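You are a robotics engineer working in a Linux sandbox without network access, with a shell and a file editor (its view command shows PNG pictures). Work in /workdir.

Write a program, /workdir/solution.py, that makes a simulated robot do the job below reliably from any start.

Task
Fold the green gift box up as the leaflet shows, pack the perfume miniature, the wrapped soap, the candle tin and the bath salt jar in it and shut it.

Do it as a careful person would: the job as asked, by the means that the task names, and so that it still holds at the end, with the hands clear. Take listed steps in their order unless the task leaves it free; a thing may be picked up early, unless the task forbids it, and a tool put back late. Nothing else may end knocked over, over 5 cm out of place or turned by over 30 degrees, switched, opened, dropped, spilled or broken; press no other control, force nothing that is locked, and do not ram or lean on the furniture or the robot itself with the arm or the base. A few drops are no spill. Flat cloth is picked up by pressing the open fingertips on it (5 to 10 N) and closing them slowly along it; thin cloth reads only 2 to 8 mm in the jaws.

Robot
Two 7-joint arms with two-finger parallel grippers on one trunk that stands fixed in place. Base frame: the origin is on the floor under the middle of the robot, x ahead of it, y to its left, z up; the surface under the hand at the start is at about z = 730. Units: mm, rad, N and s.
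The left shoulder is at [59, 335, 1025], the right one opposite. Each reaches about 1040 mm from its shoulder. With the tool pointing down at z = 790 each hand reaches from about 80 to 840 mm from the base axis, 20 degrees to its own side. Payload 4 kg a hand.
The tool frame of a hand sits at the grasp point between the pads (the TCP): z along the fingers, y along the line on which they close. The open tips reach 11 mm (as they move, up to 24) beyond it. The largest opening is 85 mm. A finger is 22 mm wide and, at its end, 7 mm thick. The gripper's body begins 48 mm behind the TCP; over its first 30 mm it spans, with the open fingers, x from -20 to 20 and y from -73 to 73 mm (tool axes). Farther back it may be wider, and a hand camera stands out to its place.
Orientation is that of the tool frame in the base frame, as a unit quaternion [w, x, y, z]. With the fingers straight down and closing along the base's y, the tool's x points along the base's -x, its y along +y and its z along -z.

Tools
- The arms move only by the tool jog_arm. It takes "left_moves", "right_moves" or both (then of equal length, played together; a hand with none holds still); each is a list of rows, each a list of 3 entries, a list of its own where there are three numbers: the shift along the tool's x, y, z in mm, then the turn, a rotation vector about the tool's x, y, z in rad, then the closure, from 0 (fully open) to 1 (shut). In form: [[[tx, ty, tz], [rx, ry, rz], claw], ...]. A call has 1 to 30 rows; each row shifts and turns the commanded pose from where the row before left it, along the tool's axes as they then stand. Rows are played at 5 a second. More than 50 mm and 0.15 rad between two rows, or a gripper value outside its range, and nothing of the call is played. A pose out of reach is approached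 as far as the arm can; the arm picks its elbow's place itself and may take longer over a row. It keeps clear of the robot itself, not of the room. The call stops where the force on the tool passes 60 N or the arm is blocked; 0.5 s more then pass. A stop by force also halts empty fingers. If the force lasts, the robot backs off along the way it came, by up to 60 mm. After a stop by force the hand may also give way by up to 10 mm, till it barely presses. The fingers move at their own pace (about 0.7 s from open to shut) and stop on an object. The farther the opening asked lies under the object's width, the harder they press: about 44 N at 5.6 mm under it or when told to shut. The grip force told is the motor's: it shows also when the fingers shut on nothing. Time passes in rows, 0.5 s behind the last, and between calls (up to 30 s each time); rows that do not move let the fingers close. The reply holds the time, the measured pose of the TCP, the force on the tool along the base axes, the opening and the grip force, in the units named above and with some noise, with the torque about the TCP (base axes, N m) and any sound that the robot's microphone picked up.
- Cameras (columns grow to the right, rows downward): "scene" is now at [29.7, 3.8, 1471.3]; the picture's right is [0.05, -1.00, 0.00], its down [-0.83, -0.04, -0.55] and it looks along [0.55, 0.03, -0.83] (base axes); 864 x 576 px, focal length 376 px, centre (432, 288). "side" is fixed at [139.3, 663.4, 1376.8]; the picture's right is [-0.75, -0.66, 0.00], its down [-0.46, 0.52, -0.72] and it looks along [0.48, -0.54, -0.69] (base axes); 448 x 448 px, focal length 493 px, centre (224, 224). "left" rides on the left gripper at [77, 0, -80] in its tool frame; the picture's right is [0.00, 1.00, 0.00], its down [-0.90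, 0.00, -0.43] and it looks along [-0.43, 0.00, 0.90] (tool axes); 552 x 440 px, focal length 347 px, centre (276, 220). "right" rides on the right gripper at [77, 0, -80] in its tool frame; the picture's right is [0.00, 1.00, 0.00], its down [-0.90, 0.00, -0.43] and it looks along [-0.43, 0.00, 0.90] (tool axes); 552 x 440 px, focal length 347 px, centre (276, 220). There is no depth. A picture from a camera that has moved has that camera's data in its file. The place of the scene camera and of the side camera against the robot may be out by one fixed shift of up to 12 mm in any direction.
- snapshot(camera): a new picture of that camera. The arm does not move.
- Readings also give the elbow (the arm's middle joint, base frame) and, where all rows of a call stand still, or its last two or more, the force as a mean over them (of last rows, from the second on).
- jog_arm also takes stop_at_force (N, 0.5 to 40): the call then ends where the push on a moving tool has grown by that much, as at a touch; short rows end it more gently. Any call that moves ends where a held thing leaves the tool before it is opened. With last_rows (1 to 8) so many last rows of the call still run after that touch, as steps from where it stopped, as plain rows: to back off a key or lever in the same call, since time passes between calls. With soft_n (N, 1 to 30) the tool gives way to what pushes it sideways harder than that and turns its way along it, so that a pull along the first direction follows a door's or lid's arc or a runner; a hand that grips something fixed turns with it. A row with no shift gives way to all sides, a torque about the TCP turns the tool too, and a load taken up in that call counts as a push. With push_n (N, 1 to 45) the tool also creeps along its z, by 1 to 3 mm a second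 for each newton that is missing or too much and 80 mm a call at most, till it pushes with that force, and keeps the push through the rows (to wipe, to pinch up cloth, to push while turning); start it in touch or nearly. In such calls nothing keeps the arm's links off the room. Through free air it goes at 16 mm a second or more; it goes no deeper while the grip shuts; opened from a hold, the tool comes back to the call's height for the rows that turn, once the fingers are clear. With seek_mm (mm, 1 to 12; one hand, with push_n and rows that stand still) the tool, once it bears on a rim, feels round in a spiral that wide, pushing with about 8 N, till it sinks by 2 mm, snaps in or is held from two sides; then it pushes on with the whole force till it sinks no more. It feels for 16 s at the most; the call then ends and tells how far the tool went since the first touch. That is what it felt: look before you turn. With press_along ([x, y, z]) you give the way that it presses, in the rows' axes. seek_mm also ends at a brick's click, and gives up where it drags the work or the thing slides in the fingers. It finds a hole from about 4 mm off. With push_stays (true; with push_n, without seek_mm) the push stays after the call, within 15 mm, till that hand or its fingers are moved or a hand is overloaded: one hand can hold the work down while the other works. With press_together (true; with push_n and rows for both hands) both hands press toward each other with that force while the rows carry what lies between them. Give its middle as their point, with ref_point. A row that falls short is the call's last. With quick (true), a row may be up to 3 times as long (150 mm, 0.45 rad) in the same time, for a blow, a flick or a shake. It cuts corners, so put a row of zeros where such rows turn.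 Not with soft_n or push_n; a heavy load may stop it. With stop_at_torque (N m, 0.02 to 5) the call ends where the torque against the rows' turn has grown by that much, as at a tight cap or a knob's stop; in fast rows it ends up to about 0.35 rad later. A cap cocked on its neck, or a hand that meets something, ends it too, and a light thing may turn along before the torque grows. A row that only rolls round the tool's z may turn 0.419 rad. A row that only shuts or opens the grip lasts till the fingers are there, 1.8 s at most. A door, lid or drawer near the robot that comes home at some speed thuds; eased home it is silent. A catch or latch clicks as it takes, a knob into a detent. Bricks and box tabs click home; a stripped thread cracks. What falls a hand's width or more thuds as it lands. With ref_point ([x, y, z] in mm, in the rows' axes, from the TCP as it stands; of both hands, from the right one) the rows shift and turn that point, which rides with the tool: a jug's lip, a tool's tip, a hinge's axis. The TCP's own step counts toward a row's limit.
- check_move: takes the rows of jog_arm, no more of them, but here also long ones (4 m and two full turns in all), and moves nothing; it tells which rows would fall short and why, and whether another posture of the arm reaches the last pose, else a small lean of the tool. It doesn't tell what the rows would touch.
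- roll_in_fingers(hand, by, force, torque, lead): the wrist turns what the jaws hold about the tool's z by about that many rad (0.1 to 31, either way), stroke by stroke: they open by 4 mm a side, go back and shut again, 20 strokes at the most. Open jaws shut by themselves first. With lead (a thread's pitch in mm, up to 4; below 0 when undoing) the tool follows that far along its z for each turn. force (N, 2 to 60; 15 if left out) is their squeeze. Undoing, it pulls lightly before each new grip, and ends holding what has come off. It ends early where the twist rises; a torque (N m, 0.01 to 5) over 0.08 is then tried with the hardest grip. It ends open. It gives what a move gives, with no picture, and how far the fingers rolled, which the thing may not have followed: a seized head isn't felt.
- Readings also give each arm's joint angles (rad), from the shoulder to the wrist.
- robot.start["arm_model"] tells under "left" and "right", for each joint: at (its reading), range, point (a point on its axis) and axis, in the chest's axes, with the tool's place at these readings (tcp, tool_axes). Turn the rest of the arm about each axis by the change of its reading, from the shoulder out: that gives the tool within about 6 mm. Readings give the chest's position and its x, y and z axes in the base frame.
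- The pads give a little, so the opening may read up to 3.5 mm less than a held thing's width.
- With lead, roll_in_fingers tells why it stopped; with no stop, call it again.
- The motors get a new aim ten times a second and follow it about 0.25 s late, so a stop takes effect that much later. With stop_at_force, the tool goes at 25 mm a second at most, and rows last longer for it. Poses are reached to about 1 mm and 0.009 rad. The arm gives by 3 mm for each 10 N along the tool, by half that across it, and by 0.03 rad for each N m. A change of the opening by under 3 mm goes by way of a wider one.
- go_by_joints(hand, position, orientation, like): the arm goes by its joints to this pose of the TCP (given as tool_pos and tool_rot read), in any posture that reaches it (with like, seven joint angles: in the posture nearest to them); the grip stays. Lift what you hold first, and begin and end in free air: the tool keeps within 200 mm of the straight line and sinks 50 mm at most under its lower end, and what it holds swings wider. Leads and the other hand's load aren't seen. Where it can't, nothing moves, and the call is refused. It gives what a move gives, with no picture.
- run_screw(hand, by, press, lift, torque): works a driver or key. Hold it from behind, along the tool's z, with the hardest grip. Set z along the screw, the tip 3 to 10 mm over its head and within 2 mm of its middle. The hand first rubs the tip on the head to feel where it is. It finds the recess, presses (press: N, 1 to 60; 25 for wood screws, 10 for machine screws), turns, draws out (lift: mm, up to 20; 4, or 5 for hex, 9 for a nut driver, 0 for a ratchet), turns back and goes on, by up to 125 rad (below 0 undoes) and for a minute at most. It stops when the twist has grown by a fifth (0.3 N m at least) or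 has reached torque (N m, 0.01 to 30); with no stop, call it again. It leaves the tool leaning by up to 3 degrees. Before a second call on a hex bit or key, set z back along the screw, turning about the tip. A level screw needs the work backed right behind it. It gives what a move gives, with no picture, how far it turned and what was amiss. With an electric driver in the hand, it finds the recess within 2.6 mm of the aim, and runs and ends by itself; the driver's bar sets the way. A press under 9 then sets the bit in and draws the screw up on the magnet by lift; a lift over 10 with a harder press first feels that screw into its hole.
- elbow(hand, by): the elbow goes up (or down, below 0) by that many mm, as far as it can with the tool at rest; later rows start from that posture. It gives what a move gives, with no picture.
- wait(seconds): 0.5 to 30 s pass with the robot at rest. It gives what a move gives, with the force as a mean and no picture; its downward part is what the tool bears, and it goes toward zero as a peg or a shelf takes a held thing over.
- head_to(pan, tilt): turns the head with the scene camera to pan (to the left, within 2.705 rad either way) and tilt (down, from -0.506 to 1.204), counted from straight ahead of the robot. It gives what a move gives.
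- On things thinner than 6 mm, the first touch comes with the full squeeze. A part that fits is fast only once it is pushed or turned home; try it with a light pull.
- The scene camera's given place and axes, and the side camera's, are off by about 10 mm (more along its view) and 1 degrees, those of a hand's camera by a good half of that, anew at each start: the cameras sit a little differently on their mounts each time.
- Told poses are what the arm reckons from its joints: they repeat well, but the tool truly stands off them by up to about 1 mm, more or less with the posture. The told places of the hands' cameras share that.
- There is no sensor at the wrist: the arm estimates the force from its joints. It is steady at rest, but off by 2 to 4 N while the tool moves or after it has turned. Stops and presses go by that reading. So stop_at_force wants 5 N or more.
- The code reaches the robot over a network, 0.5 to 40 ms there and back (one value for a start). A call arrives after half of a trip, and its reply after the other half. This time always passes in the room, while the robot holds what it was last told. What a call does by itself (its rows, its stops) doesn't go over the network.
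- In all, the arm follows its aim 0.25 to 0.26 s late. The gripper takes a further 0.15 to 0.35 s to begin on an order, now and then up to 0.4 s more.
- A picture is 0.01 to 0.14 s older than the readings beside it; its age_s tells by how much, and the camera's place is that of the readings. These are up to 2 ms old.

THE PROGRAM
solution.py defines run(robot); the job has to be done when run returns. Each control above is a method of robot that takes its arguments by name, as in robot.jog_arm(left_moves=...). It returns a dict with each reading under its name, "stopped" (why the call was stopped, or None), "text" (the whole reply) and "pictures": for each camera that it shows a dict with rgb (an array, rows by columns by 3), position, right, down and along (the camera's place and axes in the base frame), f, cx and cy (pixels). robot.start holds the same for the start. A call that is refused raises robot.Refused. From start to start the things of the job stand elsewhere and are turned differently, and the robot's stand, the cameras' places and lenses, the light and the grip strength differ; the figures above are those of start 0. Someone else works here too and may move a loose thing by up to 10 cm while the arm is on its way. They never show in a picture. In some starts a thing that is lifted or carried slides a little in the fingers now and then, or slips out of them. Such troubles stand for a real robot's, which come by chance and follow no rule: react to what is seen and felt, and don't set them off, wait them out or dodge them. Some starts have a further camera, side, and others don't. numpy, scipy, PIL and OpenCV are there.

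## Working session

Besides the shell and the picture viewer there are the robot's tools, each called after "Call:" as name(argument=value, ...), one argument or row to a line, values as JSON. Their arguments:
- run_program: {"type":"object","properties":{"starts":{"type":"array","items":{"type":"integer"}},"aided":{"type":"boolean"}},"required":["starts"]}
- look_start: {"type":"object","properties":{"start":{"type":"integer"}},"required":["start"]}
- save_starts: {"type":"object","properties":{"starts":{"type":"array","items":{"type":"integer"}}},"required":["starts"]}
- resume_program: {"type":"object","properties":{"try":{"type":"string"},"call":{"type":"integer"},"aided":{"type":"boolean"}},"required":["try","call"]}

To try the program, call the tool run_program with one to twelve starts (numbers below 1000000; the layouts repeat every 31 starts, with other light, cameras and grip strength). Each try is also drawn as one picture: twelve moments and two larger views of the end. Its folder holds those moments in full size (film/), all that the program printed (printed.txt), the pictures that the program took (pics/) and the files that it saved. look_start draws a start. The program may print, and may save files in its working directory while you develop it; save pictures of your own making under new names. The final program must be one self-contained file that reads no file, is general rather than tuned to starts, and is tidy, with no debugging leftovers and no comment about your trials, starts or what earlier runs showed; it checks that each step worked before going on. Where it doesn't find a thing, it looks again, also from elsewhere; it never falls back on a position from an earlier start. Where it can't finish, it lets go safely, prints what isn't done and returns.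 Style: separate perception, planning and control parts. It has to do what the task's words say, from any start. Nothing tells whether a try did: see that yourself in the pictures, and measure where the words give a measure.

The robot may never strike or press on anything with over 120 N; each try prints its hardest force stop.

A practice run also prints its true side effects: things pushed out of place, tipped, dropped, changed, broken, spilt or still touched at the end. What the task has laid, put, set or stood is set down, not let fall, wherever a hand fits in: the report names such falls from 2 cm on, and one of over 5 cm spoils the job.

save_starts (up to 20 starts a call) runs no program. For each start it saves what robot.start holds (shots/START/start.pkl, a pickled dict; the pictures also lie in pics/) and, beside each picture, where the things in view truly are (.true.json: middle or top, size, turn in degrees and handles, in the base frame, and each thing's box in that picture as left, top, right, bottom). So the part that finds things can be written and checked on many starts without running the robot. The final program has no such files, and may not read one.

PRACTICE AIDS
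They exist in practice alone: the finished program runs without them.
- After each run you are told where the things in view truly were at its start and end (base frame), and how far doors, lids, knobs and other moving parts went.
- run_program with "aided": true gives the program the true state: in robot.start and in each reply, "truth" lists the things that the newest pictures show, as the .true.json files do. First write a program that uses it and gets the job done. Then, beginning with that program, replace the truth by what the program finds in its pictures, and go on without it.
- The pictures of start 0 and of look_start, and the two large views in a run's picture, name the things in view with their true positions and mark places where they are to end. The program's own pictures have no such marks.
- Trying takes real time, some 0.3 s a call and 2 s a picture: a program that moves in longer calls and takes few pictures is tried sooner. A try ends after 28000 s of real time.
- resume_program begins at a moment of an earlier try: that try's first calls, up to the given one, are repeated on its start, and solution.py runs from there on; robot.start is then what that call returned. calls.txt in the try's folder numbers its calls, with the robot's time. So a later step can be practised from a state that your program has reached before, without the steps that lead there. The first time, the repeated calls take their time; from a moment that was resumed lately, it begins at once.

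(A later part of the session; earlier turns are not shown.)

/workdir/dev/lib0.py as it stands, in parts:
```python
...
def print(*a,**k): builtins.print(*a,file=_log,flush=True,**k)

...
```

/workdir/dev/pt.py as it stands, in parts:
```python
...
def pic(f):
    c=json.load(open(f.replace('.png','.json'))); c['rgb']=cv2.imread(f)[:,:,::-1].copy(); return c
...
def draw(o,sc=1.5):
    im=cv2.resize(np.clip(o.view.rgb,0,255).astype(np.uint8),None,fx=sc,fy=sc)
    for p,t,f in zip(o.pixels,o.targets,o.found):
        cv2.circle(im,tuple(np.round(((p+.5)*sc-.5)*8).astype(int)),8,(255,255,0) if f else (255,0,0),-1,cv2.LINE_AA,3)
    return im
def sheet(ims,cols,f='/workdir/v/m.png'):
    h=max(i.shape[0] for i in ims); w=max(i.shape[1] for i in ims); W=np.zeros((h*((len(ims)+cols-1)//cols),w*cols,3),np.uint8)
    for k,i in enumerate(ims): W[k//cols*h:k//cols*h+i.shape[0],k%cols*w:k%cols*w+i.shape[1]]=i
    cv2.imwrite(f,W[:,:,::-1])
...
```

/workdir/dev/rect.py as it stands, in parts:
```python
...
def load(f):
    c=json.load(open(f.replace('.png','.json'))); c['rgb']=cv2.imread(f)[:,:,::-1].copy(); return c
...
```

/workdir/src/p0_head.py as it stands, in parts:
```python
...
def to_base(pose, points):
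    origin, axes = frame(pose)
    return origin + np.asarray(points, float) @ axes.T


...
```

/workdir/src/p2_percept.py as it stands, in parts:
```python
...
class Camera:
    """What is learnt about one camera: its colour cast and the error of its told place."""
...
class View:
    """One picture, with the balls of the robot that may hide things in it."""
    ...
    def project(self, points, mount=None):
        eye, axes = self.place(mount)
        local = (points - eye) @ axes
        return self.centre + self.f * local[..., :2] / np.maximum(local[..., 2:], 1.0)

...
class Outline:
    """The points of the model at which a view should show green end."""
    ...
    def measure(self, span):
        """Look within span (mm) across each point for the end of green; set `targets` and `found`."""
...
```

```bash
cd /workdir && cat src/p5*.py; cat dev/wrap.py dev/build.py
```

```text
# ======================================================================================
# The job
# ======================================================================================

HOVER = 105.0
CARRY = 48.0        # height of a carried good's foot over the table
TRIES = 3


class Job:
    """Goes through the leaflet's steps, and checks each before the next."""

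    def __init__(self, robot):
        self.robot, self.arms, self.room, self.box = robot, Arms(robot), Room(), Box()
        self.cameras = {name: Camera(name) for name in ("scene",) + HANDS}
        self.todo, self.tries, self.places = leaflet_steps(), {}, {}

    # ---- looking

    def view(self, name):
        return View(self.cameras[name], self.robot.snapshot(camera=name)["pictures"][name], self.arms.balls())

    def look(self, names=("scene",) + HANDS, moved=()):
        """Update the box from new pictures; returns how far it was from where it was expected."""
        before = to_base(self.box.pose, Room.BORNE)
        if not self.box.track([self.view(name) for name in names], moved):
            raise Trouble("the box is not where it was expected")
        return np.linalg.norm(to_base(self.box.pose, Room.BORNE) - before, axis=1).max()

    def survey(self):
        """Find the blank, learn the cameras' errors from it, and map what stands round it."""
        for hand in HANDS:
            self.arms.reset(hand, *PARKED[hand])
            self.arms.grip(hand, 0)
        scene = self.view("scene")
        _, pose = search_box(scene, {}, vec(550, 80), 350, np.arange(-180, 180, 5))
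        self.box.pose = fit_box([scene], pose, {}, spans=(15, 8, 4))[0]
        self.map_room(scene)
        for hand in HANDS:
            self.calibrate(hand)
        self.travel({})
        scene = self.view("scene")
        fit_box(self.calibration + [scene], self.box.pose, {}, cameras=[scene.camera], spans=(40, 25, 15, 8, 4, 3, 2))
        self.map_room(scene)

    def calibrate(self, hand):
        views = []
        for swing in (-110, 0, 110):
            self.travel({hand: viewpoint(self.room, hand, to_base(self.box.pose, (0, 50, 0)), 330, [swing, swing * 0.8])})
            views.append(self.view(hand))
        self.box.pose, _, outlines = fit_box(views, self.box.pose, {}, cameras=[self.cameras[hand]],
                                             spans=(30, 20, 12, 8, 4, 2, 1.5))
        self.calibration = views

    def map_room(self, scene):
        room = Room()
        room.note_table(to_base(self.box.pose, Room.BORNE))
        room.add("board", Block(find_board(scene)[1], BOARD[:2] + (36,)))
        room.add("leaflet", Block(find_leaflet(scene)[1], LEAFLET, LEAFLET_SLOPE))
        room.note_table(find_table(scene, room.table, BLANK.edges(self.box.pose, {})))
        self.room = room

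    # ---- moving

    def hover_height(self):
        return max(HOVER, self.box.height() + 30)

    def above(self, tip, axes):
        """The pose in the base frame that hovers over a pose in the box frame."""
        return to_base(self.box.pose, (*tip[:2], self.hover_height())), frame(self.box.pose)[1] @ axes

    def travel(self, ends):
        """Take the hands to poses over the table; a hand without one parks."""
        self.arms.play_free(transit(self.room, self.arms.aims, {**PARKED, **ends}))

    def approach(self, keys):
        """Hover over the first key poses, and make sure that the box is still there."""
        self.travel({hand: self.above(*poses[0]) for hand, poses in keys.items()})
        if self.look(("scene", *keys)) > 20:
            raise Trouble("the box has been moved")

    def take_stance(self, stance, force, brace=(0, 0, 0)):
        """Bring both hands down and hold the card with one; returns the working and the holding finger."""
        self.approach(stance.keys)
        worker, holder = (Finger(self.arms, hand, self.box) for hand in (stance.worker, other(stance.worker)))
        firsts = {finger: stance.keys[finger.hand][0] for finger in (worker, holder)}
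        self.arms.play_free({finger.hand: [finger.aim((*tip[:2], max(tip[2], 18)), axes=axes)]
                             for finger, (tip, axes) in firsts.items()}, 25)
        hold_down(holder, (*firsts[holder][0][:2], CARD), force, brace)
        seen_from_above = self.box.pose
        shift = self.look()
        if shift > 12:
            raise Trouble("the box has been moved")
        if shift < 6:
            self.box.pose = seen_from_above
        return worker, holder

    def slide_box(self, hand, grip, poses):
        """Pinch a standing side and slide the box through the poses."""
        self.approach({hand: [grip]})
        finger, (tip, axes) = Finger(self.arms, hand, self.box), grip
        self.arms.grip(hand, 32)
        self.arms.play_free({hand: [finger.aim(tip, axes=axes)]}, 15)
        self.arms.grip(hand, 0)
        try:
            self.arms.play({hand: [(to_base(pose, tip), frame(pose)[1] @ axes) for pose in poses]}, 20)
        finally:
            now, now_axes = self.arms.pose(hand)
            yaw = bearing(now_axes[:, 0]) - bearing(axes[:, 0])
            self.box.pose = vec(*(now - frame((0, 0, yaw))[1] @ tip)[:2], yaw)
            self.arms.grip(hand, 32)
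        self.arms.rise(HOVER)
        self.arms.grip(hand, 0)
        self.look(("scene", hand))

    # ---- the steps

    def raise_flap(self, step, stance):
        out, length = step.where
        hinge = (stance.keys[stance.worker][0][0] - out * (length + 22)) * [1, 1, 0]
        worker, _ = self.take_stance(stance, 34, out * 5)
        if self.box.angles.get(step.name, 0) < 22:
            force = 18 if step.name == "flap" else 16
            lift_edge(worker, find_edge(worker, hinge + out * length, out, force), out, length, force, 7)
        angle, force, seconds = (100, 6, 1) if step.name == "flap" else (157, 14, 2.5)
        again = self.tries.get(step.name, 0) * (self.box.angles.get(step.name, 0) > step.goal[step.name][0] - 15)
        crease(worker, hinge, out, length, angle + min(4 * again, 9), force, seconds * (1 + again))

    def swing_ear(self, step, stance):
        worker, _ = self.take_stance(stance, 22)
        swing_ear(worker, *step.where, *((160, 5, 4) if step.where[1] > 0 else (155, 3, 1.5)))
        square_side(worker, *step.where)

    def roll_wall(self, step, stance):
        out = vec(0, -1, 0)
        worker, holder = self.take_stance(stance, 30, out * 3)
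        raised, is_curled = self.box.angles.get("front wall", 0) > 15, self.box.angles.get("wall top", 0) > 25
        if not raised:
            tip = find_edge(worker, out * 158, out, 10)
            loosen_edge(worker, tip, out, 10)
            lift_edge(worker, tip, out, 81.5, 9, 1)
        roll_wall(worker, is_curled)
        holder.move(holder.tip(), vec(0, 11, -38), pace=5)
        push_tabs(worker)

    def lock_wall(self, step, stance):
        self.approach(stance.keys)
        finger = Finger(self.arms, stance.worker, self.box)
        pinch_wall(finger)
        hold_down(finger, (0, -73, 41), 22)

    def shut_lid(self, step, stance):
        worker, holder = self.take_stance(stance, 32)
        back, front = LidHand(worker, 1), LidHand(holder, -1)
        crease_lid(back)
        holder.move(holder.tip() + UP, pace=8)
        holder.move(holder.tip() + UP * 55)
        crease_back_wall(back, front)
        pin_lid(back)
        tuck_lid(back, front)

    def pack(self, step, stance):
        for good in GOODS:
            if not self.is_packed(good):
                self.pack_good(good, stance.worker)

    # ---- the goods

    def level_at(self, place):
        """Height of what a good stands on at a place."""
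        point = vec(*place[:2], TABLE_Z + 1)
        if self.room.blocks["board"].gap(point) < 0:
            return TABLE_Z + BOARD[2]
        panel = BLANK.panel_at(to_local(self.box.pose, point[None]))[0]
        return TABLE_Z + CARD * (panel >= 0 and abs(self.box.angles.get(BLANK.NAMES[panel], 0)) < 10)

    def spot(self, view, good, middle, half):
        """Note where a view shows a good near a place; tells whether it does."""
        score, place = find_good(view, good, middle, half, self.level_at(middle), 2.0)
        score, place = find_good(view, good, place, 8, self.level_at(place))
        if score > 0.35:
            self.places[good] = place
        return score > 0.35

    def search_good(self, good, hand):
        middles = [self.places[good]] if good in self.places else []
        middles += [self.room.blocks["board"].pose, self.box.pose]
        for turns, middle in itertools.product(([-30, 0, 30], [-110, -80, 80, 110]), middles):
            self.travel({hand: viewpoint(self.room, hand, vec(*middle[:2], TABLE_Z), 320, turns)})
            view = self.view(hand)
            for another in GOODS:
                if another not in self.places:
                    self.spot(view, another, middle, 170)
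            if self.spot(view, good, middle, 200):
                return
        raise Trouble(f"the {good.name} cannot be found")

    def is_packed(self, good):
        return good in self.places and np.abs(to_local(self.box.pose, (*self.places[good][:2], 0))[:2] - good.slot).max() < 9

    def pack_good(self, good, hand):
        arms = self.arms
        if good not in self.places:
            self.search_good(good, hand)
        for _ in range(3):
            neighbours = [Block(place, (g.size[0], g.size[1] + 38 * (g is GOODS[0]), 40))
                          for g, place in self.places.items() if g is not good]
            planned = self.places[good]
            hand, (tip, axes), put = plan_grasp(self.room, good, planned, self.level_at(planned), self.box.pose, neighbours)
            arms.openings[hand] = good.size[0] + 18
            self.travel({hand: (tip + UP * 70, axes)})
            if not self.spot(self.view(hand), good, planned, 25):
                self.search_good(good, hand)
            elif np.linalg.norm((self.places[good] - planned)[:2]) < 10 and abs(wrap(self.places[good][2] - planned[2], 180)) < 15:
                break
        else:
            raise Trouble(f"the {good.name} is not seen the same twice")
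        place = self.places[good]
        tip, axes = vec(*place[:2], tip[2]), turn(UP, wrap(place[2] - planned[2], 180)) @ axes
        arms.play_free({hand: [(tip + UP * 32, axes), (tip + UP * 14, axes)]}, 12)
        arms.play_free({hand: [(tip, axes)]}, 6)
        arms.grip(hand, 0)
        if abs(arms.width(hand) - good.size[0] + 1.5) > 5:
            raise Trouble(f"the {good.name} is not in the fingers")
        finger, lifted = Finger(arms, hand, self.box), (vec(*tip[:2], TABLE_Z + CARRY + GRASP_HEIGHT), axes)
        poses, count = glide(self.room, hand, lifted, finger.aim((*good.slot, CARRY + GRASP_HEIGHT), axes=put))
        arms.play({hand: [lifted]}, 12)
        arms.play_free({hand: list(zip(*poses(count)))}, 30)
        self.look(("scene", hand))
        arms.play_free({hand: [finger.aim((*good.slot, CARRY + GRASP_HEIGHT), axes=put)]}, 20)
        finger.move((*good.slot, 24), pace=8)
        if arms.lag(hand)[2] < -5:
            raise Trouble(f"the {good.name} met something over its place")
        finger.move((*good.slot, CARD + GRASP_HEIGHT), -UP * 2, pace=5)
        finger.move(finger.tip())
        arms.grip(hand, good.size[0] + 10)
        arms.rise(HOVER)
        self.places[good] = to_base(self.box.pose, (*good.slot, 0))
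        if not self.spot(self.view(hand), good, self.places[good], 25) or not self.is_packed(good):
            raise Trouble(f"the {good.name} is not in its place")
        arms.grip(hand, 0)

    # ---- the order of things

    def choose(self):
        """The next step and the stance for it, after sliding the box to a better place if need be."""
        def easiest():
            return min(((step, step.stance(self.room, self.box.pose)) for step in due(self.todo)),
                       key=lambda choice: choice[1].cost)
        step, stance = easiest()
        if stance.cost > 1.4:
            gain, *route = slide_route(self.room, self.box.pose, self.box.angles, self.todo)
            if gain > 0.7:
                self.slide_box(*route)
                step, stance = easiest()
        return step, stance

    def unmet(self, step):
        return [f"the {name} stands at {self.box.angles.get(name, 0):.0f} degrees"
                for name, (low, high) in step.goal.items() if not low <= self.box.angles.get(name, 0) <= high]

    def advance(self):
        self.step = None
        step, stance = self.choose()
        self.step = step
        getattr(self, step.motion)(step, stance)
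        self.box.angles.update(step.leaves)
        self.arms.rise(self.hover_height())
        self.look(("scene", *stance.keys), step.leaves)
        if self.unmet(step):
            raise Trouble(", ".join(self.unmet(step)))
        self.todo.remove(step)

    def recover(self):
        """Let go, get clear and see how things stand."""
        self.arms.rise(self.hover_height())
        self.arms.wait(0.5)
        self.arms.aims = {hand: self.arms.pose(hand) for hand in HANDS}
        for hand in HANDS:
            self.arms.grip(hand, 0)
        self.look(moved=self.step.leaves if self.step else ())

    def run(self):
        self.survey()
        while self.todo:
            try:
                self.advance()
            except Trouble:
                name = self.step.name if self.step else "slide"
                self.tries[name] = self.tries.get(name, 0) + 1
                if self.tries[name] >= TRIES:
                    raise
                self.recover()
        self.travel({})


def run(robot):
    Job(robot).run()

# ---------------- dev wrapper
import builtins, pickle, time, traceback, base64, zlib, functools
np.set_printoptions(suppress=True, precision=1, linewidth=220)
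_log = open('log.txt', 'w')
def say(*a): builtins.print(*a, file=_log, flush=True)
TN = {'left lid wing': 'left wing', 'right lid wing': 'right wing', 'lid flap': 'flap'}
SH = {'left side':'Ls','right side':'Rs','left front ear':'Lfe','right front ear':'Rfe','left back ear':'Lbe','right back ear':'Rbe','front wall':'FW','wall top':'WT','inner wall':'IW','back wall':'BW','lid':'Lid','left wing':'Lw','right wing':'Rw','flap':'Fl'}
class Spy:
    def __init__(s, r):
        s.r = r; s.start = r.start; s.Refused = r.Refused; s.n = 0; s.T = {}; s.shots = 0; s.clock = r.start.get('clock', 0); s.note(r.start)
    def note(s, rep):
        s.clock = rep.get('clock', s.clock)
        for t in rep.get('truth') or []:
            n = t['name'].replace('green gift box ', ''); s.T[TN.get(n, n)] = t
    def __getattr__(s, k):
        f = getattr(s.r, k)
        def g(**kw):
            s.n += 1; rep = f(**kw); s.note(rep)
            if k == 'snapshot': s.shots += 1
            else:
                odd = [l for l in rep['text'].split('\n') if ': [' not in l and 'grip_' not in l and 'clock' not in l and 'joints allow' not in l and l.strip() not in ('stopped: no', 'stopped: None', '')]
                if odd: say('    #%d' % s.n, ' / '.join(odd)[:200])
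            return rep
        return g
    def angles(s): return {n: s.T[n]['now'] for n in SH if n in s.T}
    def pose(s):
        b = s.T.get('green gift box'); return b and vec(*b['centre'][:2], b['yaw'])
def angs(a, only=None): return ' '.join('%s%.0f' % (SH[n], v) for n, v in a.items() if (abs(v) > 1.5 if only is None else n in only))
J = None; LOOKS = []; CK = {}
def state(tag, f=None):
    s = '  %-10s t%.0f ' % (tag, J.robot.clock) + angs(J.robot.angles(), getattr(J, 'focus', None))
    b = J.robot.T.get('green gift box')
    if b and b['tilt']: s += ' tilt%d' % b['tilt']
    for h in ([f.hand] if f else HANDS):
        t = to_local(J.box.pose, J.arms.pose(h)[0])
        if t[2] < 150:
            F = np.linalg.solve(J.arms.give(h), J.arms.lag(h)) @ frame(J.box.pose)[1]
            s += ' |%s %.1f,%.1f,%.1f F%.0f,%.0f,%.0f' % (h[0], *t, *F) + (' w%.1f' % J.arms.width(h) if J.arms.width(h) > .5 else '')
    say(s)
def traced(name):
    f = globals()[name]
    def g(*a, **k):
        try: return f(*a, **k)
        finally: state(name)
    globals()[name] = g
for _n in TRACE: traced(_n)
_wait = Arms.wait
def wait(s, seconds):
    _wait(s, seconds)
    if 'wait' in OPT: state('wait')
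Arms.wait = wait
_view = Job.view
def view(s, name):
    v = _view(s, name); v.shot = s.robot.shots; return v
Job.view = view
_track = Box.track
def track(s, views, moved=(), *a, **k):
    before = (s.pose.copy(), dict(s.angles)); t0 = time.process_time(); ok = _track(s, views, moved, *a, **k); R = J.robot; tp, ta = R.pose(), R.angles()
    LOOKS.append(dict(views=[(v.camera.name, v.shot, v.balls, v.camera.mount.copy(), v.camera.gains) for v in views], before=before, moved=list(moved), pose=tp, angles=ta, est=(s.pose.copy(), dict(s.angles)), step=getattr(J, 'stepname', ''), things={g.name: R.T.get(g.name) for g in GOODS}))
    pickle.dump(LOOKS, open('looks.pkl', 'wb'))
    if tp is not None:
        e = s.pose - tp; e[2] = wrap(e[2])
        if moved or not ok or np.abs(e).max() > 2 or 'looks' in OPT:
            say('  look%d' % (len(LOOKS) - 1), ''.join(v.camera.name[0] for v in views), '' if ok else 'LOST', 'err', e, ' '.join('%s%.0f/%.0f' % (SH[n], s.angles.get(n, 0), ta.get(n, np.nan)) for n in SH if n in moved or abs(s.angles.get(n, 0) - ta.get(n, 0)) > 8 and n in ta), '%.1fs' % (time.process_time() - t0))
        if 'truepose' in OPT and (not ok or np.abs(e).max() > 3): s.pose = tp; ok = True
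        if 'trueangles' in OPT: s.angles.update({n: v for n, v in ta.items() if abs(v) > 3 or n in s.angles})
    elif moved or not ok:
        say('  look%d' % (len(LOOKS) - 1), '' if ok else 'LOST', s.pose, angs(s.angles, moved))
    return ok
Box.track = track
def logged(name, text):
    f = getattr(Job, name)
    def g(s, *a, **k):
        t = text(s, *a)
        if t: say(t)
        return f(s, *a, **k)
    setattr(Job, name, g)
def steptext(s, step, stance):
    s.focus = set(step.leaves) if step.name not in ('lid',) else {'back wall', 'lid', 'flap', 'left wing', 'right wing'}; s.stepname = step.name
    def d(h):
        c, l = split_axes(stance.keys[h][0][1]); return '%s %s cam%.0f lean%.0f@%.0f' % (h[0], stance.keys[h][0][0][:2].astype(int).tolist(), c, np.degrees(np.linalg.norm(l)), bearing(l) - 90)
    return '#%d t%.0f %s cost %.1f box %s: ' % (s.robot.n, s.robot.clock, step.name.upper(), stance.cost, s.box.pose.astype(int).tolist()) + '; '.join(map(d, stance.keys))
for _n in ('raise_flap', 'swing_ear', 'roll_wall', 'lock_wall', 'shut_lid', 'pack'): logged(_n, steptext)
logged('slide_box', lambda s, h, g, p: '#%d t%.0f SLIDE %s %s -> %s' % (s.robot.n, s.robot.clock, h, p[0].astype(int).tolist(), p[-1].astype(int).tolist()))
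logged('pack_good', lambda s, g, *a: ' #%d t%.0f %s' % (s.robot.n, s.robot.clock, g.name))
_spot = Job.spot
def spot(s, view, good, *a, **k):
    ok = _spot(s, view, good, *a, **k); t = s.robot.T.get(good.name)
    if not ok: say('   not seen', good.name)
    elif t:
        c = to_base((*t['centre'][:2], t['yaw']), (0, -9.5 if good is GOODS[0] else 0, 0)); p = s.places[good]; e = p[:2] - c[:2]; a = wrap(p[2] - t['yaw'], 1 if good.is_round else 180)
        if np.abs(e).max() > 2.5 or abs(a) > 4 or t['tilt']: say('   seen', good.name, e, round(a), 'tilt', t['tilt'])
    return ok
Job.spot = spot
_T = Trouble.__init__
def _tinit(s, *a):
    say('  !! #%d t%.0f' % (J.robot.n, J.robot.clock), *a); Exception.__init__(s, *a)
    if J.box.pose is not None: state('trouble')
Trouble.__init__ = _tinit
_advance = Job.advance
def advance(s, *a, **k):
    s.arms.wait(0.5)
    d = dict(aims=s.arms.aims, openings=s.arms.openings, model=s.arms.model, pose=s.box.pose, angles=s.box.angles, todo=[x.name for x in s.todo], tries=s.tries, places={g.name: p for g, p in s.places.items()},
             cams={n: (c.mount, c.gains) for n, c in s.cameras.items()}, blocks={n: (b.pose, b.size, b.slope) for n, b in s.room.blocks.items()}, table=s.room.table)
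    CK[s.robot.n] = pickle.dumps(d); pickle.dump(CK, open('ck.pkl', 'wb')); say('@%d' % s.robot.n) if 'ck' in OPT else 0
    if s.todo[0].name in STOP: raise SystemExit
    return _advance(s, *a, **k)
Job.advance = advance
_init = Job.__init__
def init(s, robot):
    global J
    J = s
    if RESUME:
        RESUME_AT, d = min(((at, pickle.loads(zlib.decompress(base64.b64decode(r)))) for at, r in RESUME), key=lambda c: sum(np.linalg.norm(c[1]['aims'][h][0] + UP * TIP - robot.start[h + '_tool_pos']) for h in HANDS)); robot.start = dict(robot.start, arm_model=d['model'])
    _init(s, robot)
    if RESUME:
        s.arms.aims, s.arms.openings, s.box.pose, s.box.angles, s.tries = d['aims'], d['openings'], d['pose'], d['angles'], d['tries']
        s.todo = [x for x in s.todo if x.name in d['todo']]; s.places = {g: d['places'][g.name] for g in GOODS if g.name in d['places']}
        for n, (m, g) in d['cams'].items(): s.cameras[n].mount, s.cameras[n].gains = m, g
        s.room.blocks = {n: Block(*b) for n, b in d['blocks'].items()}; s.room.table = d['table']; s.survey = lambda: None; robot.n = RESUME_AT
Job.__init__ = init
_run = run
def run(robot):
    t0 = time.time(); R = Spy(robot)
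    try: _run(R)
    except (SystemExit, Trouble): pass
    except Exception: say(traceback.format_exc())
    say('END #%d t%.0f real %.0f cpu %.0f' % (R.n, R.clock, time.time() - t0, time.process_time()), angs(R.angles()), 'todo', [x.name for x in J.todo][:3])
"""build.py [final] [opt=a,b] [trace=a,b] [stop=a] [resume=DIR:CALL] [extra=file]"""
import sys,glob,pickle,zlib,base64
A=dict((a.split('=',1)+[''])[:2] for a in sys.argv[1:])
s='\n\n'.join(open(f).read().rstrip('\n')+'\n' for f in sorted(glob.glob('/workdir/src/p*.py')))
if 'final' not in A:
    L=lambda k:[x.replace('_',' ') if k=='stop' else x for x in A.get(k,'').split(',') if x]
    R=[]
    for x in L('resume'):
        d,at=x.split(':'); ck=pickle.load(open(f'/workdir/runs/{d}/ck.pkl','rb')); at=max(k for k in ck if k<=int(at)); print(d,'resume at',at,pickle.loads(ck[at])['todo'][:2]); R.append((at,base64.b64encode(zlib.compress(ck[at])).decode()))
    s+=f'\nOPT={L("opt")}; TRACE={L("trace")}; STOP={L("stop")}; RESUME={R!r}\n'+open('/workdir/dev/wrap.py').read()
    if 'extra' in A: s+=open(A['extra']).read()
compile(s,'solution.py','exec'); open('/workdir/solution.py','w').write(s)
```

```bash
cd /workdir && cat dev/pt.py dev/t8.py dev/t4.py dev/logs.sh; ls runs | tail -30; ls runs/057_start22 | head -20; ls runs/057_start22/pics | wc -l; ls runs/057_start22/pics | head; for d in runs/*/looks.pkl; do python3 -c "
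import pickle,sys
L=pickle.load(open('$d','rb')); print('$d',len(L), sum(1 for l in L if l['moved']))"; done
```

```text
import sys,glob,json,time,pickle,os
import numpy as np
np.set_printoptions(suppress=True,precision=2,linewidth=200)
exec(''.join(open(f).read() for f in sorted(glob.glob('/workdir/src/p[0-3]*.py'))))
def pic(f):
    c=json.load(open(f.replace('.png','.json'))); c['rgb']=cv2.imread(f)[:,:,::-1].copy(); return c
def ownballs(p,w=0):
    ax=np.stack([p['right'],p['down'],p['along']],1); M=np.array([[0,-.9,-.43],[1,0,0],[0,-.43,.9]]); M=Rotation.from_matrix(M).as_matrix()
    R=ax@M.T; t=np.array(p['position'])-R@[77,0,-80]; b=hand_balls(w); return np.c_[b[:,:3]@R.T+t,b[:,3]]
def draw(o,sc=1.5):
    im=cv2.resize(np.clip(o.view.rgb,0,255).astype(np.uint8),None,fx=sc,fy=sc)
    for p,t,f in zip(o.pixels,o.targets,o.found):
        cv2.circle(im,tuple(np.round(((p+.5)*sc-.5)*8).astype(int)),8,(255,255,0) if f else (255,0,0),-1,cv2.LINE_AA,3)
    return im
def sheet(ims,cols,f='/workdir/v/m.png'):
    h=max(i.shape[0] for i in ims); w=max(i.shape[1] for i in ims); W=np.zeros((h*((len(ims)+cols-1)//cols),w*cols,3),np.uint8)
    for k,i in enumerate(ims): W[k//cols*h:k//cols*h+i.shape[0],k%cols*w:k%cols*w+i.shape[1]]=i
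    cv2.imwrite(f,W[:,:,::-1])
def calib(s):
    d=f'/workdir/runs/042_start{s}/pics/'; C={n:Camera(n) for n in('scene','left','right')}
    sc=View(C['scene'],pic(sorted(glob.glob(d+'*scene.png'))[1]),[]); t=time.time()
    score,pose=search_box(sc,{},vec(550,80),350,np.arange(-180,180,5)); pose,_,o=fit_box([sc],pose,{},spans=(15,8,4)); print('coarse',score,pose,agreement(o),time.time()-t)
    V=[]
    for h in HANDS:
        if h=='left' and s==1: pass
        for f in sorted(glob.glob(d+f'*_{h}.png'))[1:4]:
            p=pic(f); V.append(View(C[h],p,ownballs(p)))
    return C,sc,V,pose
exec(open('/workdir/dev/pt.py').read())
for d in sys.argv[1:]:
    L=pickle.load(open(f'/workdir/runs/{d}/looks.pkl','rb')); out=[]
    for l in L:
        e=l['est'][0]-l['pose']; e[2]=wrap(e[2]); b=l['before'][0]-l['pose']
        out.append('%s%s %.1f'%(''.join(v[0][0] for v in l['views']),'*' if l['moved'] else '',np.hypot(*e[:2])))
    print(d,' | '.join(out))
exec(open('/workdir/dev/pt.py').read())
R=json.load(open('/workdir/dev/rooms.json')); t=time.time(); S=leaflet_steps()
ims=[]
for s in (map(int,sys.argv[1:]) if len(sys.argv)>1 else range(31)):
    T=R[str(s)]; room=Room(); pose=np.array(T['box'],float); t=time.time()
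    room.add('board',Block(np.array(T['board']),(170,200,36))); room.add('leaflet',Block(np.array(T['leaflet']),LEAFLET,LEAFLET_SLOPE)); room.note_table(np.array(T['table']))
    todo=list(S); ang={}; line='%2d %s'%(s,pose.astype(int).tolist()); P=[(pose,{})]
    while todo:
        pick=lambda:min(((x.stance(room,pose),x) for x in due(todo)),key=lambda z:z[0].cost)
        st,x=pick()
        if st.cost>1.4 and ang:
            gain,hand,grip,way=slide_route(room,pose,ang,todo)
            if gain>0.7: pose=way[-1]; line+=' >%s%s'%(hand[0],pose.astype(int).tolist()); st,x=pick(); P.append((pose,dict(ang)))
        line+=' %s%.1f'%(st.worker[0],st.cost)+('(%s)'%x.name if st.cost>2 else ''); todo.remove(x); ang.update(x.leaves)
    print(line.replace(', ',','),'%.0fs'%(time.time()-t),flush=True)
    im=np.full((225,250,3),255,np.uint8); px=lambda p:np.stack([(650-p[...,1])/5,(1200-p[...,0])/5],-1).astype(np.int32)
    for b in room.blocks.values(): cv2.fillPoly(im,[px(b.corners()[[0,1,3,2]])],(150,120,90))
    cv2.polylines(im,[px(room.table[ConvexHull(room.table[:,:2]).vertices])],True,(200,200,200))
    for (p,a),col in zip(P,[(255,0,0),(0,170,0),(0,0,255),(0,0,0),(255,0,255),(0,200,200)]):
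        for q in px(BLANK.edges(p,a)[BLANK.is_cut]): cv2.circle(im,tuple(q),0,col)
    cv2.putText(im,str(s),(2,14),0,.5,(0,0,0)); ims.append(im)
sheet(ims,7)
#!/bin/bash
cd /workdir; n=${1:-$(ls runs | sort -V | tail -1 | cut -d_ -f1)}; date; for d in runs/${n}_*; do echo "== $d"; cut -c1-${2:-210} $d/log.txt; done
039_start22
040_start22
041_start22
042_start1
042_start13
042_start21
042_start5
043_start1
043_start21
043_start3
044_start1
044_start21
044_start3
045_start1
046_start1
047_start21
048_start21
049_start1
049_start21
049_start7
050_start1
051_start1
052_start21
053_start21
054_start21
055_start1
056_start1
057_start12
057_start22
057_start7
calls.txt
ck.pkl
film
film.png
log.txt
looks.pkl
pics
printed.txt
solution.py
282
000_left.json
000_left.png
000_right.json
000_right.png
000_scene.json
000_scene.png
000_side.json
000_side.png
007_scene.json
007_scene.png
runs/043_start1/looks.pkl 3 1
runs/043_start21/looks.pkl 3 1
runs/043_start3/looks.pkl 3 1
runs/044_start1/looks.pkl 28 10
runs/044_start21/looks.pkl 29 11
runs/044_start3/looks.pkl 31 11
runs/045_start1/looks.pkl 3 1
runs/046_start1/looks.pkl 2 0
runs/047_start21/looks.pkl 2 0
runs/048_start21/looks.pkl 2 0
runs/049_start1/looks.pkl 24 8
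runs/049_start21/looks.pkl 24 8
runs/049_start7/looks.pkl 8 2
runs/050_start1/looks.pkl 2 0
runs/051_start1/looks.pkl 2 0
runs/052_start21/looks.pkl 15 5
runs/053_start21/looks.pkl 3 1
runs/054_start21/looks.pkl 3 1
runs/055_start1/looks.pkl 2 0
runs/056_start1/looks.pkl 16 5
runs/057_start12/looks.pkl 25 9
runs/057_start22/looks.pkl 42 12
runs/057_start7/looks.pkl 25 9
```

```bash
cd /workdir && cut -c1-200 runs/057_start22/log.txt
```

```text
@20
#20 t53 RIGHT SIDE cost 0.4 box [383, 243, -58]: r [157, 0] cam0 lean0@-90; l [-30, 0] cam135 lean27@-225
  look2 srl  err [ 1.3  0.4 -0.7] Rs89/91 Rfe-38/-42 Rbe-38/-42 0.2s
@48
#48 t86 LEFT SIDE cost 1.0 box [383, 244, -58]: l [-157, 30] cam180 lean14@90; r [5, 0] cam0 lean14@-45
  look5 slr  err [ 0.2 -1.2 -1. ] Ls89/90 Lfe-38/-39 Lbe-38/-39 0.2s
@75
#75 t118 RIGHT FRONT EAR cost 0.2 box [382, 242, -59]: r [140, -70] cam0 lean0@-90; l [-5, 10] cam180 lean27@-225
  look8 srl  err [ 1.7  0.1 -0.9] Rfe86/88 0.2s
@96
#96 t140 LEFT BACK EAR cost 0.4 box [383, 244, -58]: l [-140, 70] cam180 lean12@90; r [5, -10] cam-0 lean14@0
  look11 slr  err [ 0.4 -1.  -0.9] Lbe92/92 0.2s
@117
#117 t166 RIGHT BACK EAR cost 0.4 box [382, 242, -58]: l [140, 70] cam-0 lean12@90; r [-5, -10] cam180 lean14@-90
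  look13 slr  err [-0.4  2.3 -1.1]  0.2s
  look14 slr  err [-0.   0.6 -1.2] Rbe92/96 0.2s
@139
#139 t198 LEFT FRONT EAR cost 0.7 box [381, 244, -59]: r [-140, -70] cam180 lean12@0; l [40, 35] cam90 lean27@-225
  look16 slr  err [ 0.2 -3.2 -1.4]  0.2s
  look17 srl  err [ 0.5 -1.6 -0.5] Lfe86/84 0.2s
@160
#160 t223 SLIDE left [382, 241, -58] -> [542, 121, 1]
#172 t254 FRONT WALL cost 0.5 box [543, 122, 0]: r [0, -180] cam-90 lean0@-90; l [0, 52] cam45 lean27@90
  roll_wall  t284 FW90 WT98 IW51 |l 0.4,52.6,6.1 F-2,-3,-26 |r -1.5,-38.5,3.2 F1,-6,-3
    #201 heard: click, click
  push_tabs  t294 FW89 WT81 IW98 |l 0.6,51.6,6.1 F-1,12,-38 |r 1.8,-51.0,8.1 F0,-1,-1
  look22 srl  err [-0.5 -0.2 -0.1] FW89/89 WT76/81 IW102/98 0.2s
@207
#207 t299 TABS cost 0.0 box [544, 122, 1]: l [0, -62] cam0 lean0@-90
  look23 sl  err [-0.8 -2.2 -0.6]  0.2s
  pinch_wall t319 Ls91 Rs91 Lfe90 Rfe90 FW89 WT82 IW97 |l -0.0,-72.0,58.2 F0,-0,-0
  look24 sl  err [ 1.3 -1.5 -0.3] Ls89/91 Rs89/91 Lfe90/90 Rfe90/90 FW90/89 WT88/89 IW91/90 0.1s
@230
#230 t325 RIGHT WING cost 0.5 box [545, 119, 1]: l [143, 196] cam0 lean0@-90; r [-30, 196] cam180 lean27@-135
  look25 slr  err [-2.7 -0.7 -0.7]  0.2s
  look26 slr  err [-2.3 -0.5 -0.7]  0.2s
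  look27 slr  err [-3.8 -1.1 -0.6] Rw91/98 0.2s
@255
#255 t358 FLAP cost 0.5 box [536, 119, 1]: l [0, 309] cam90 lean0@-90; r [0, 145] cam-45 lean27@-90
  look29 slr  err [-0.6 -3.5 -0.7]  0.2s
  look30 slr  err [-1.6 -1.2 -0.9] Fl52/50 0.2s
@281
#281 t391 LEFT WING cost 1.2 box [539, 115, 2]: r [-143, 196] cam180 lean14@-90; l [5, 196] cam-0 lean27@45
  look32 slr  err [-4.2 -3.6 -1.3]  0.2s
  look33 srl  err [-0.1 -1.8 -0.4] Lw91/97 0.2s
@307
#307 t427 GOODS cost 0.4 box [542, 116, 1]: l [-42, -27] cam0 lean0@-90
 #307 t427 perfume miniature
   seen perfume miniature [-3.2  0.5] 0 tilt 0
   not seen wrapped soap
   seen perfume miniature [-3.2  0.5] 0 tilt 0
   seen perfume miniature [-3.2 -1.5] 0 tilt 0
  look34 sl  err [-0.9 -3.9 -0.3]  0.2s
 #326 t456 wrapped soap
   not seen wrapped soap
   not seen wrapped soap
   not seen wrapped soap
   seen wrapped soap [-5.9  0.1] 89 tilt 0
   seen wrapped soap [-2.9 -1.9] -1 tilt 0
  look35 sl  err [-1.8 -2.7 -0.6]  0.2s
 #349 t490 candle tin
  look36 sr  err [ 1.  -2.8  0.1]  0.2s
 #366 t512 bath salt jar
  look38 sl  err [ 1.1 -4.3  0.2]  0.2s
@387
#387 t538 LID cost 0.5 box [544, 113, 2]: l [0, 300] cam90 lean0@-90; r [2, -22] cam-90 lean10@-90
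  look40 slr  err [-2.3 -0.8 -0.1]  0.2s
  crease_lid t575 BW23 Lid46 Lw97 Rw98 Fl50 |l 0.2,168.4,8.2 F-1,2,1 |r 2.5,-22.6,4.4 F-0,0,-31
  crease_back_wall t592 BW49 Lid46 Lw97 Rw98 Fl50 |l 0.3,128.3,20.5 F-1,3,2 |r 0.5,-86.9,7.2 F-1,-1,0
  pin_lid    t598 BW91 Lid75 Lw97 Rw98 Fl50 |l 0.5,68.5,42.7 F-1,0,-23 |r 0.4,-87.4,7.4 F-0,0,-0
  tuck_lid   t618 BW90 Lid93 Lw97 Rw98 Fl87 |l -0.0,67.0,40.6 F-1,1,-25 |r -1.0,-49.9,35.1 F1,-1,-7
  look41 slr  err [ 0.1 -0.2  0.1] BW88/87 Lid93/96 Fl86/84 0.2s
END #431 t625 real 970 cpu 45 Ls91 Rs91 Lfe90 Rfe90 Lbe90 Rbe90 FW89 WT89 IW90 BW87 Lid96 Lw97 Rw98 Fl84 todo []
```

```bash
cd /workdir && cat > dev/lk.py <<'E'
exec(open('/workdir/dev/pt.py').read())
SH = {'left side':'Ls','right side':'Rs','left front ear':'Lfe','right front ear':'Rfe','left back ear':'Lbe','right back ear':'Rbe','front wall':'FW','wall top':'WT','inner wall':'IW','back wall':'BW','lid':'Lid','left wing':'Lw','right wing':'Rw','flap':'Fl'}
def looks(d): return pickle.load(open(f'/workdir/runs/{d}/looks.pkl','rb'))
_P={}
def files(d):
    if d not in _P:
        calls=[l.split() for l in open(f'/workdir/runs/{d}/calls.txt')]
        _P[d]=[f for f in sorted(glob.glob(f'/workdir/runs/{d}/pics/*.png')) if not os.path.basename(f).startswith('000')]
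    return _P[d]
def views(d,l):
    V=[]
    for name,shot,balls,mount,gains in l['views']:
        f=files(d)[shot-1]; assert f.endswith(name+'.png'),(f,name)
        c=Camera(name); c.mount=mount.copy(); c.gains=gains; V.append(View(c,pic(f),balls))
    return V
E
ls runs/057_start22/pics | sed -n 9,40p | tr '\n' ' '; head -30 runs/057_start22/calls.txt | cut -c1-100; ls runs/056_start1/pics | head -20 | tr '\n' ' '
```

```text
007_scene.json 007_scene.png 009_left.json 009_left.png 012_left.json 012_left.png 014_left.json 014_left.png 017_right.json 017_right.png 019_right.json 019_right.png 022_right.json 022_right.png 025_scene.json 025_scene.png 029_scene.json 029_scene.png 030_right.json 030_right.png 031_left.json 031_left.png 035_scene.json 035_scene.png 036_left.json 036_left.png 037_right.json 037_right.png 055_scene.json 055_scene.png 056_right.json 056_right.png 1 9.2 s go_by_joints
2 10.9 s jog_arm
3 16.8 s go_by_joints
4 18.5 s jog_arm
5 18.5 s snapshot
6 23.4 s jog_arm
7 23.4 s snapshot
8 27.4 s jog_arm
9 27.4 s snapshot
10 31.5 s jog_arm
11 31.5 s snapshot
12 36.3 s jog_arm
13 36.3 s snapshot
14 40.5 s jog_arm
15 40.6 s snapshot
16 45.8 s jog_arm
17 45.8 s snapshot
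18 51.2 s jog_arm
19 51.2 s snapshot
20 53.3 s wait
21 57.8 s jog_arm
22 57.8 s snapshot
23 57.9 s snapshot
24 57.9 s snapshot
25 59.7 s jog_arm
26 60.8 s jog_arm
27 61.9 s jog_arm
28 62.0 s snapshot
29 62.0 s snapshot
30 62.1 s snapshot
217_scene.json 217_scene.png 218_right.json 218_right.png 219_left.json 219_left.png 223_scene.json 223_scene.png 224_left.json 224_left.png 225_right.json 225_right.png 245_scene.json 245_scene.png 246_right.json 246_right.png 247_left.json 247_left.png 250_scene.json 250_scene.png 
```

```bash
cd /workdir && cat > dev/t9.py <<'E'
exec(open('/workdir/dev/lk.py').read())
d=sys.argv[1]; L=looks(d); ims=[]
for i in map(int,sys.argv[2:]):
    l=L[i]; print(i,l['step'],{SH[n]:round(v) for n,v in l['angles'].items() if abs(v)>2})
    V=views(d,l); row=[]
    for v in V:
        o=Outline(v,l['pose'],l['angles']).measure(2.5); im=draw(o,1 if v.camera.name!='scene' else 2)
        if v.camera.name=='scene':
            c=(v.project(to_base(l['pose'],(0,50,0)))*2).astype(int); im=np.pad(im,((300,300),(300,300),(0,0)))[c[1]+80:c[1]+520,c[0]+24:c[0]+576]
        row.append(im)
    ims+=row+[np.zeros((2,2,3),np.uint8)]*(3-len(row))
sheet(ims,3)
E
python3 dev/t9.py 057_start22 8 22 41
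```

```text
8 right front ear {'Ls': 90, 'Rs': 92, 'Lfe': -39, 'Rfe': 88, 'Lbe': -39, 'Rbe': -42}
22 front wall {'Ls': 91, 'Rs': 91, 'Lfe': 90, 'Rfe': 90, 'Lbe': 92, 'Rbe': 96, 'FW': 89, 'WT': 81, 'IW': 98}
41 lid {'Ls': 91, 'Rs': 91, 'Lfe': 90, 'Rfe': 90, 'Lbe': 90, 'Rbe': 90, 'FW': 89, 'WT': 89, 'IW': 90, 'BW': 87, 'Lid': 96, 'Lw': 97, 'Rw': 98, 'Fl': 84}
```

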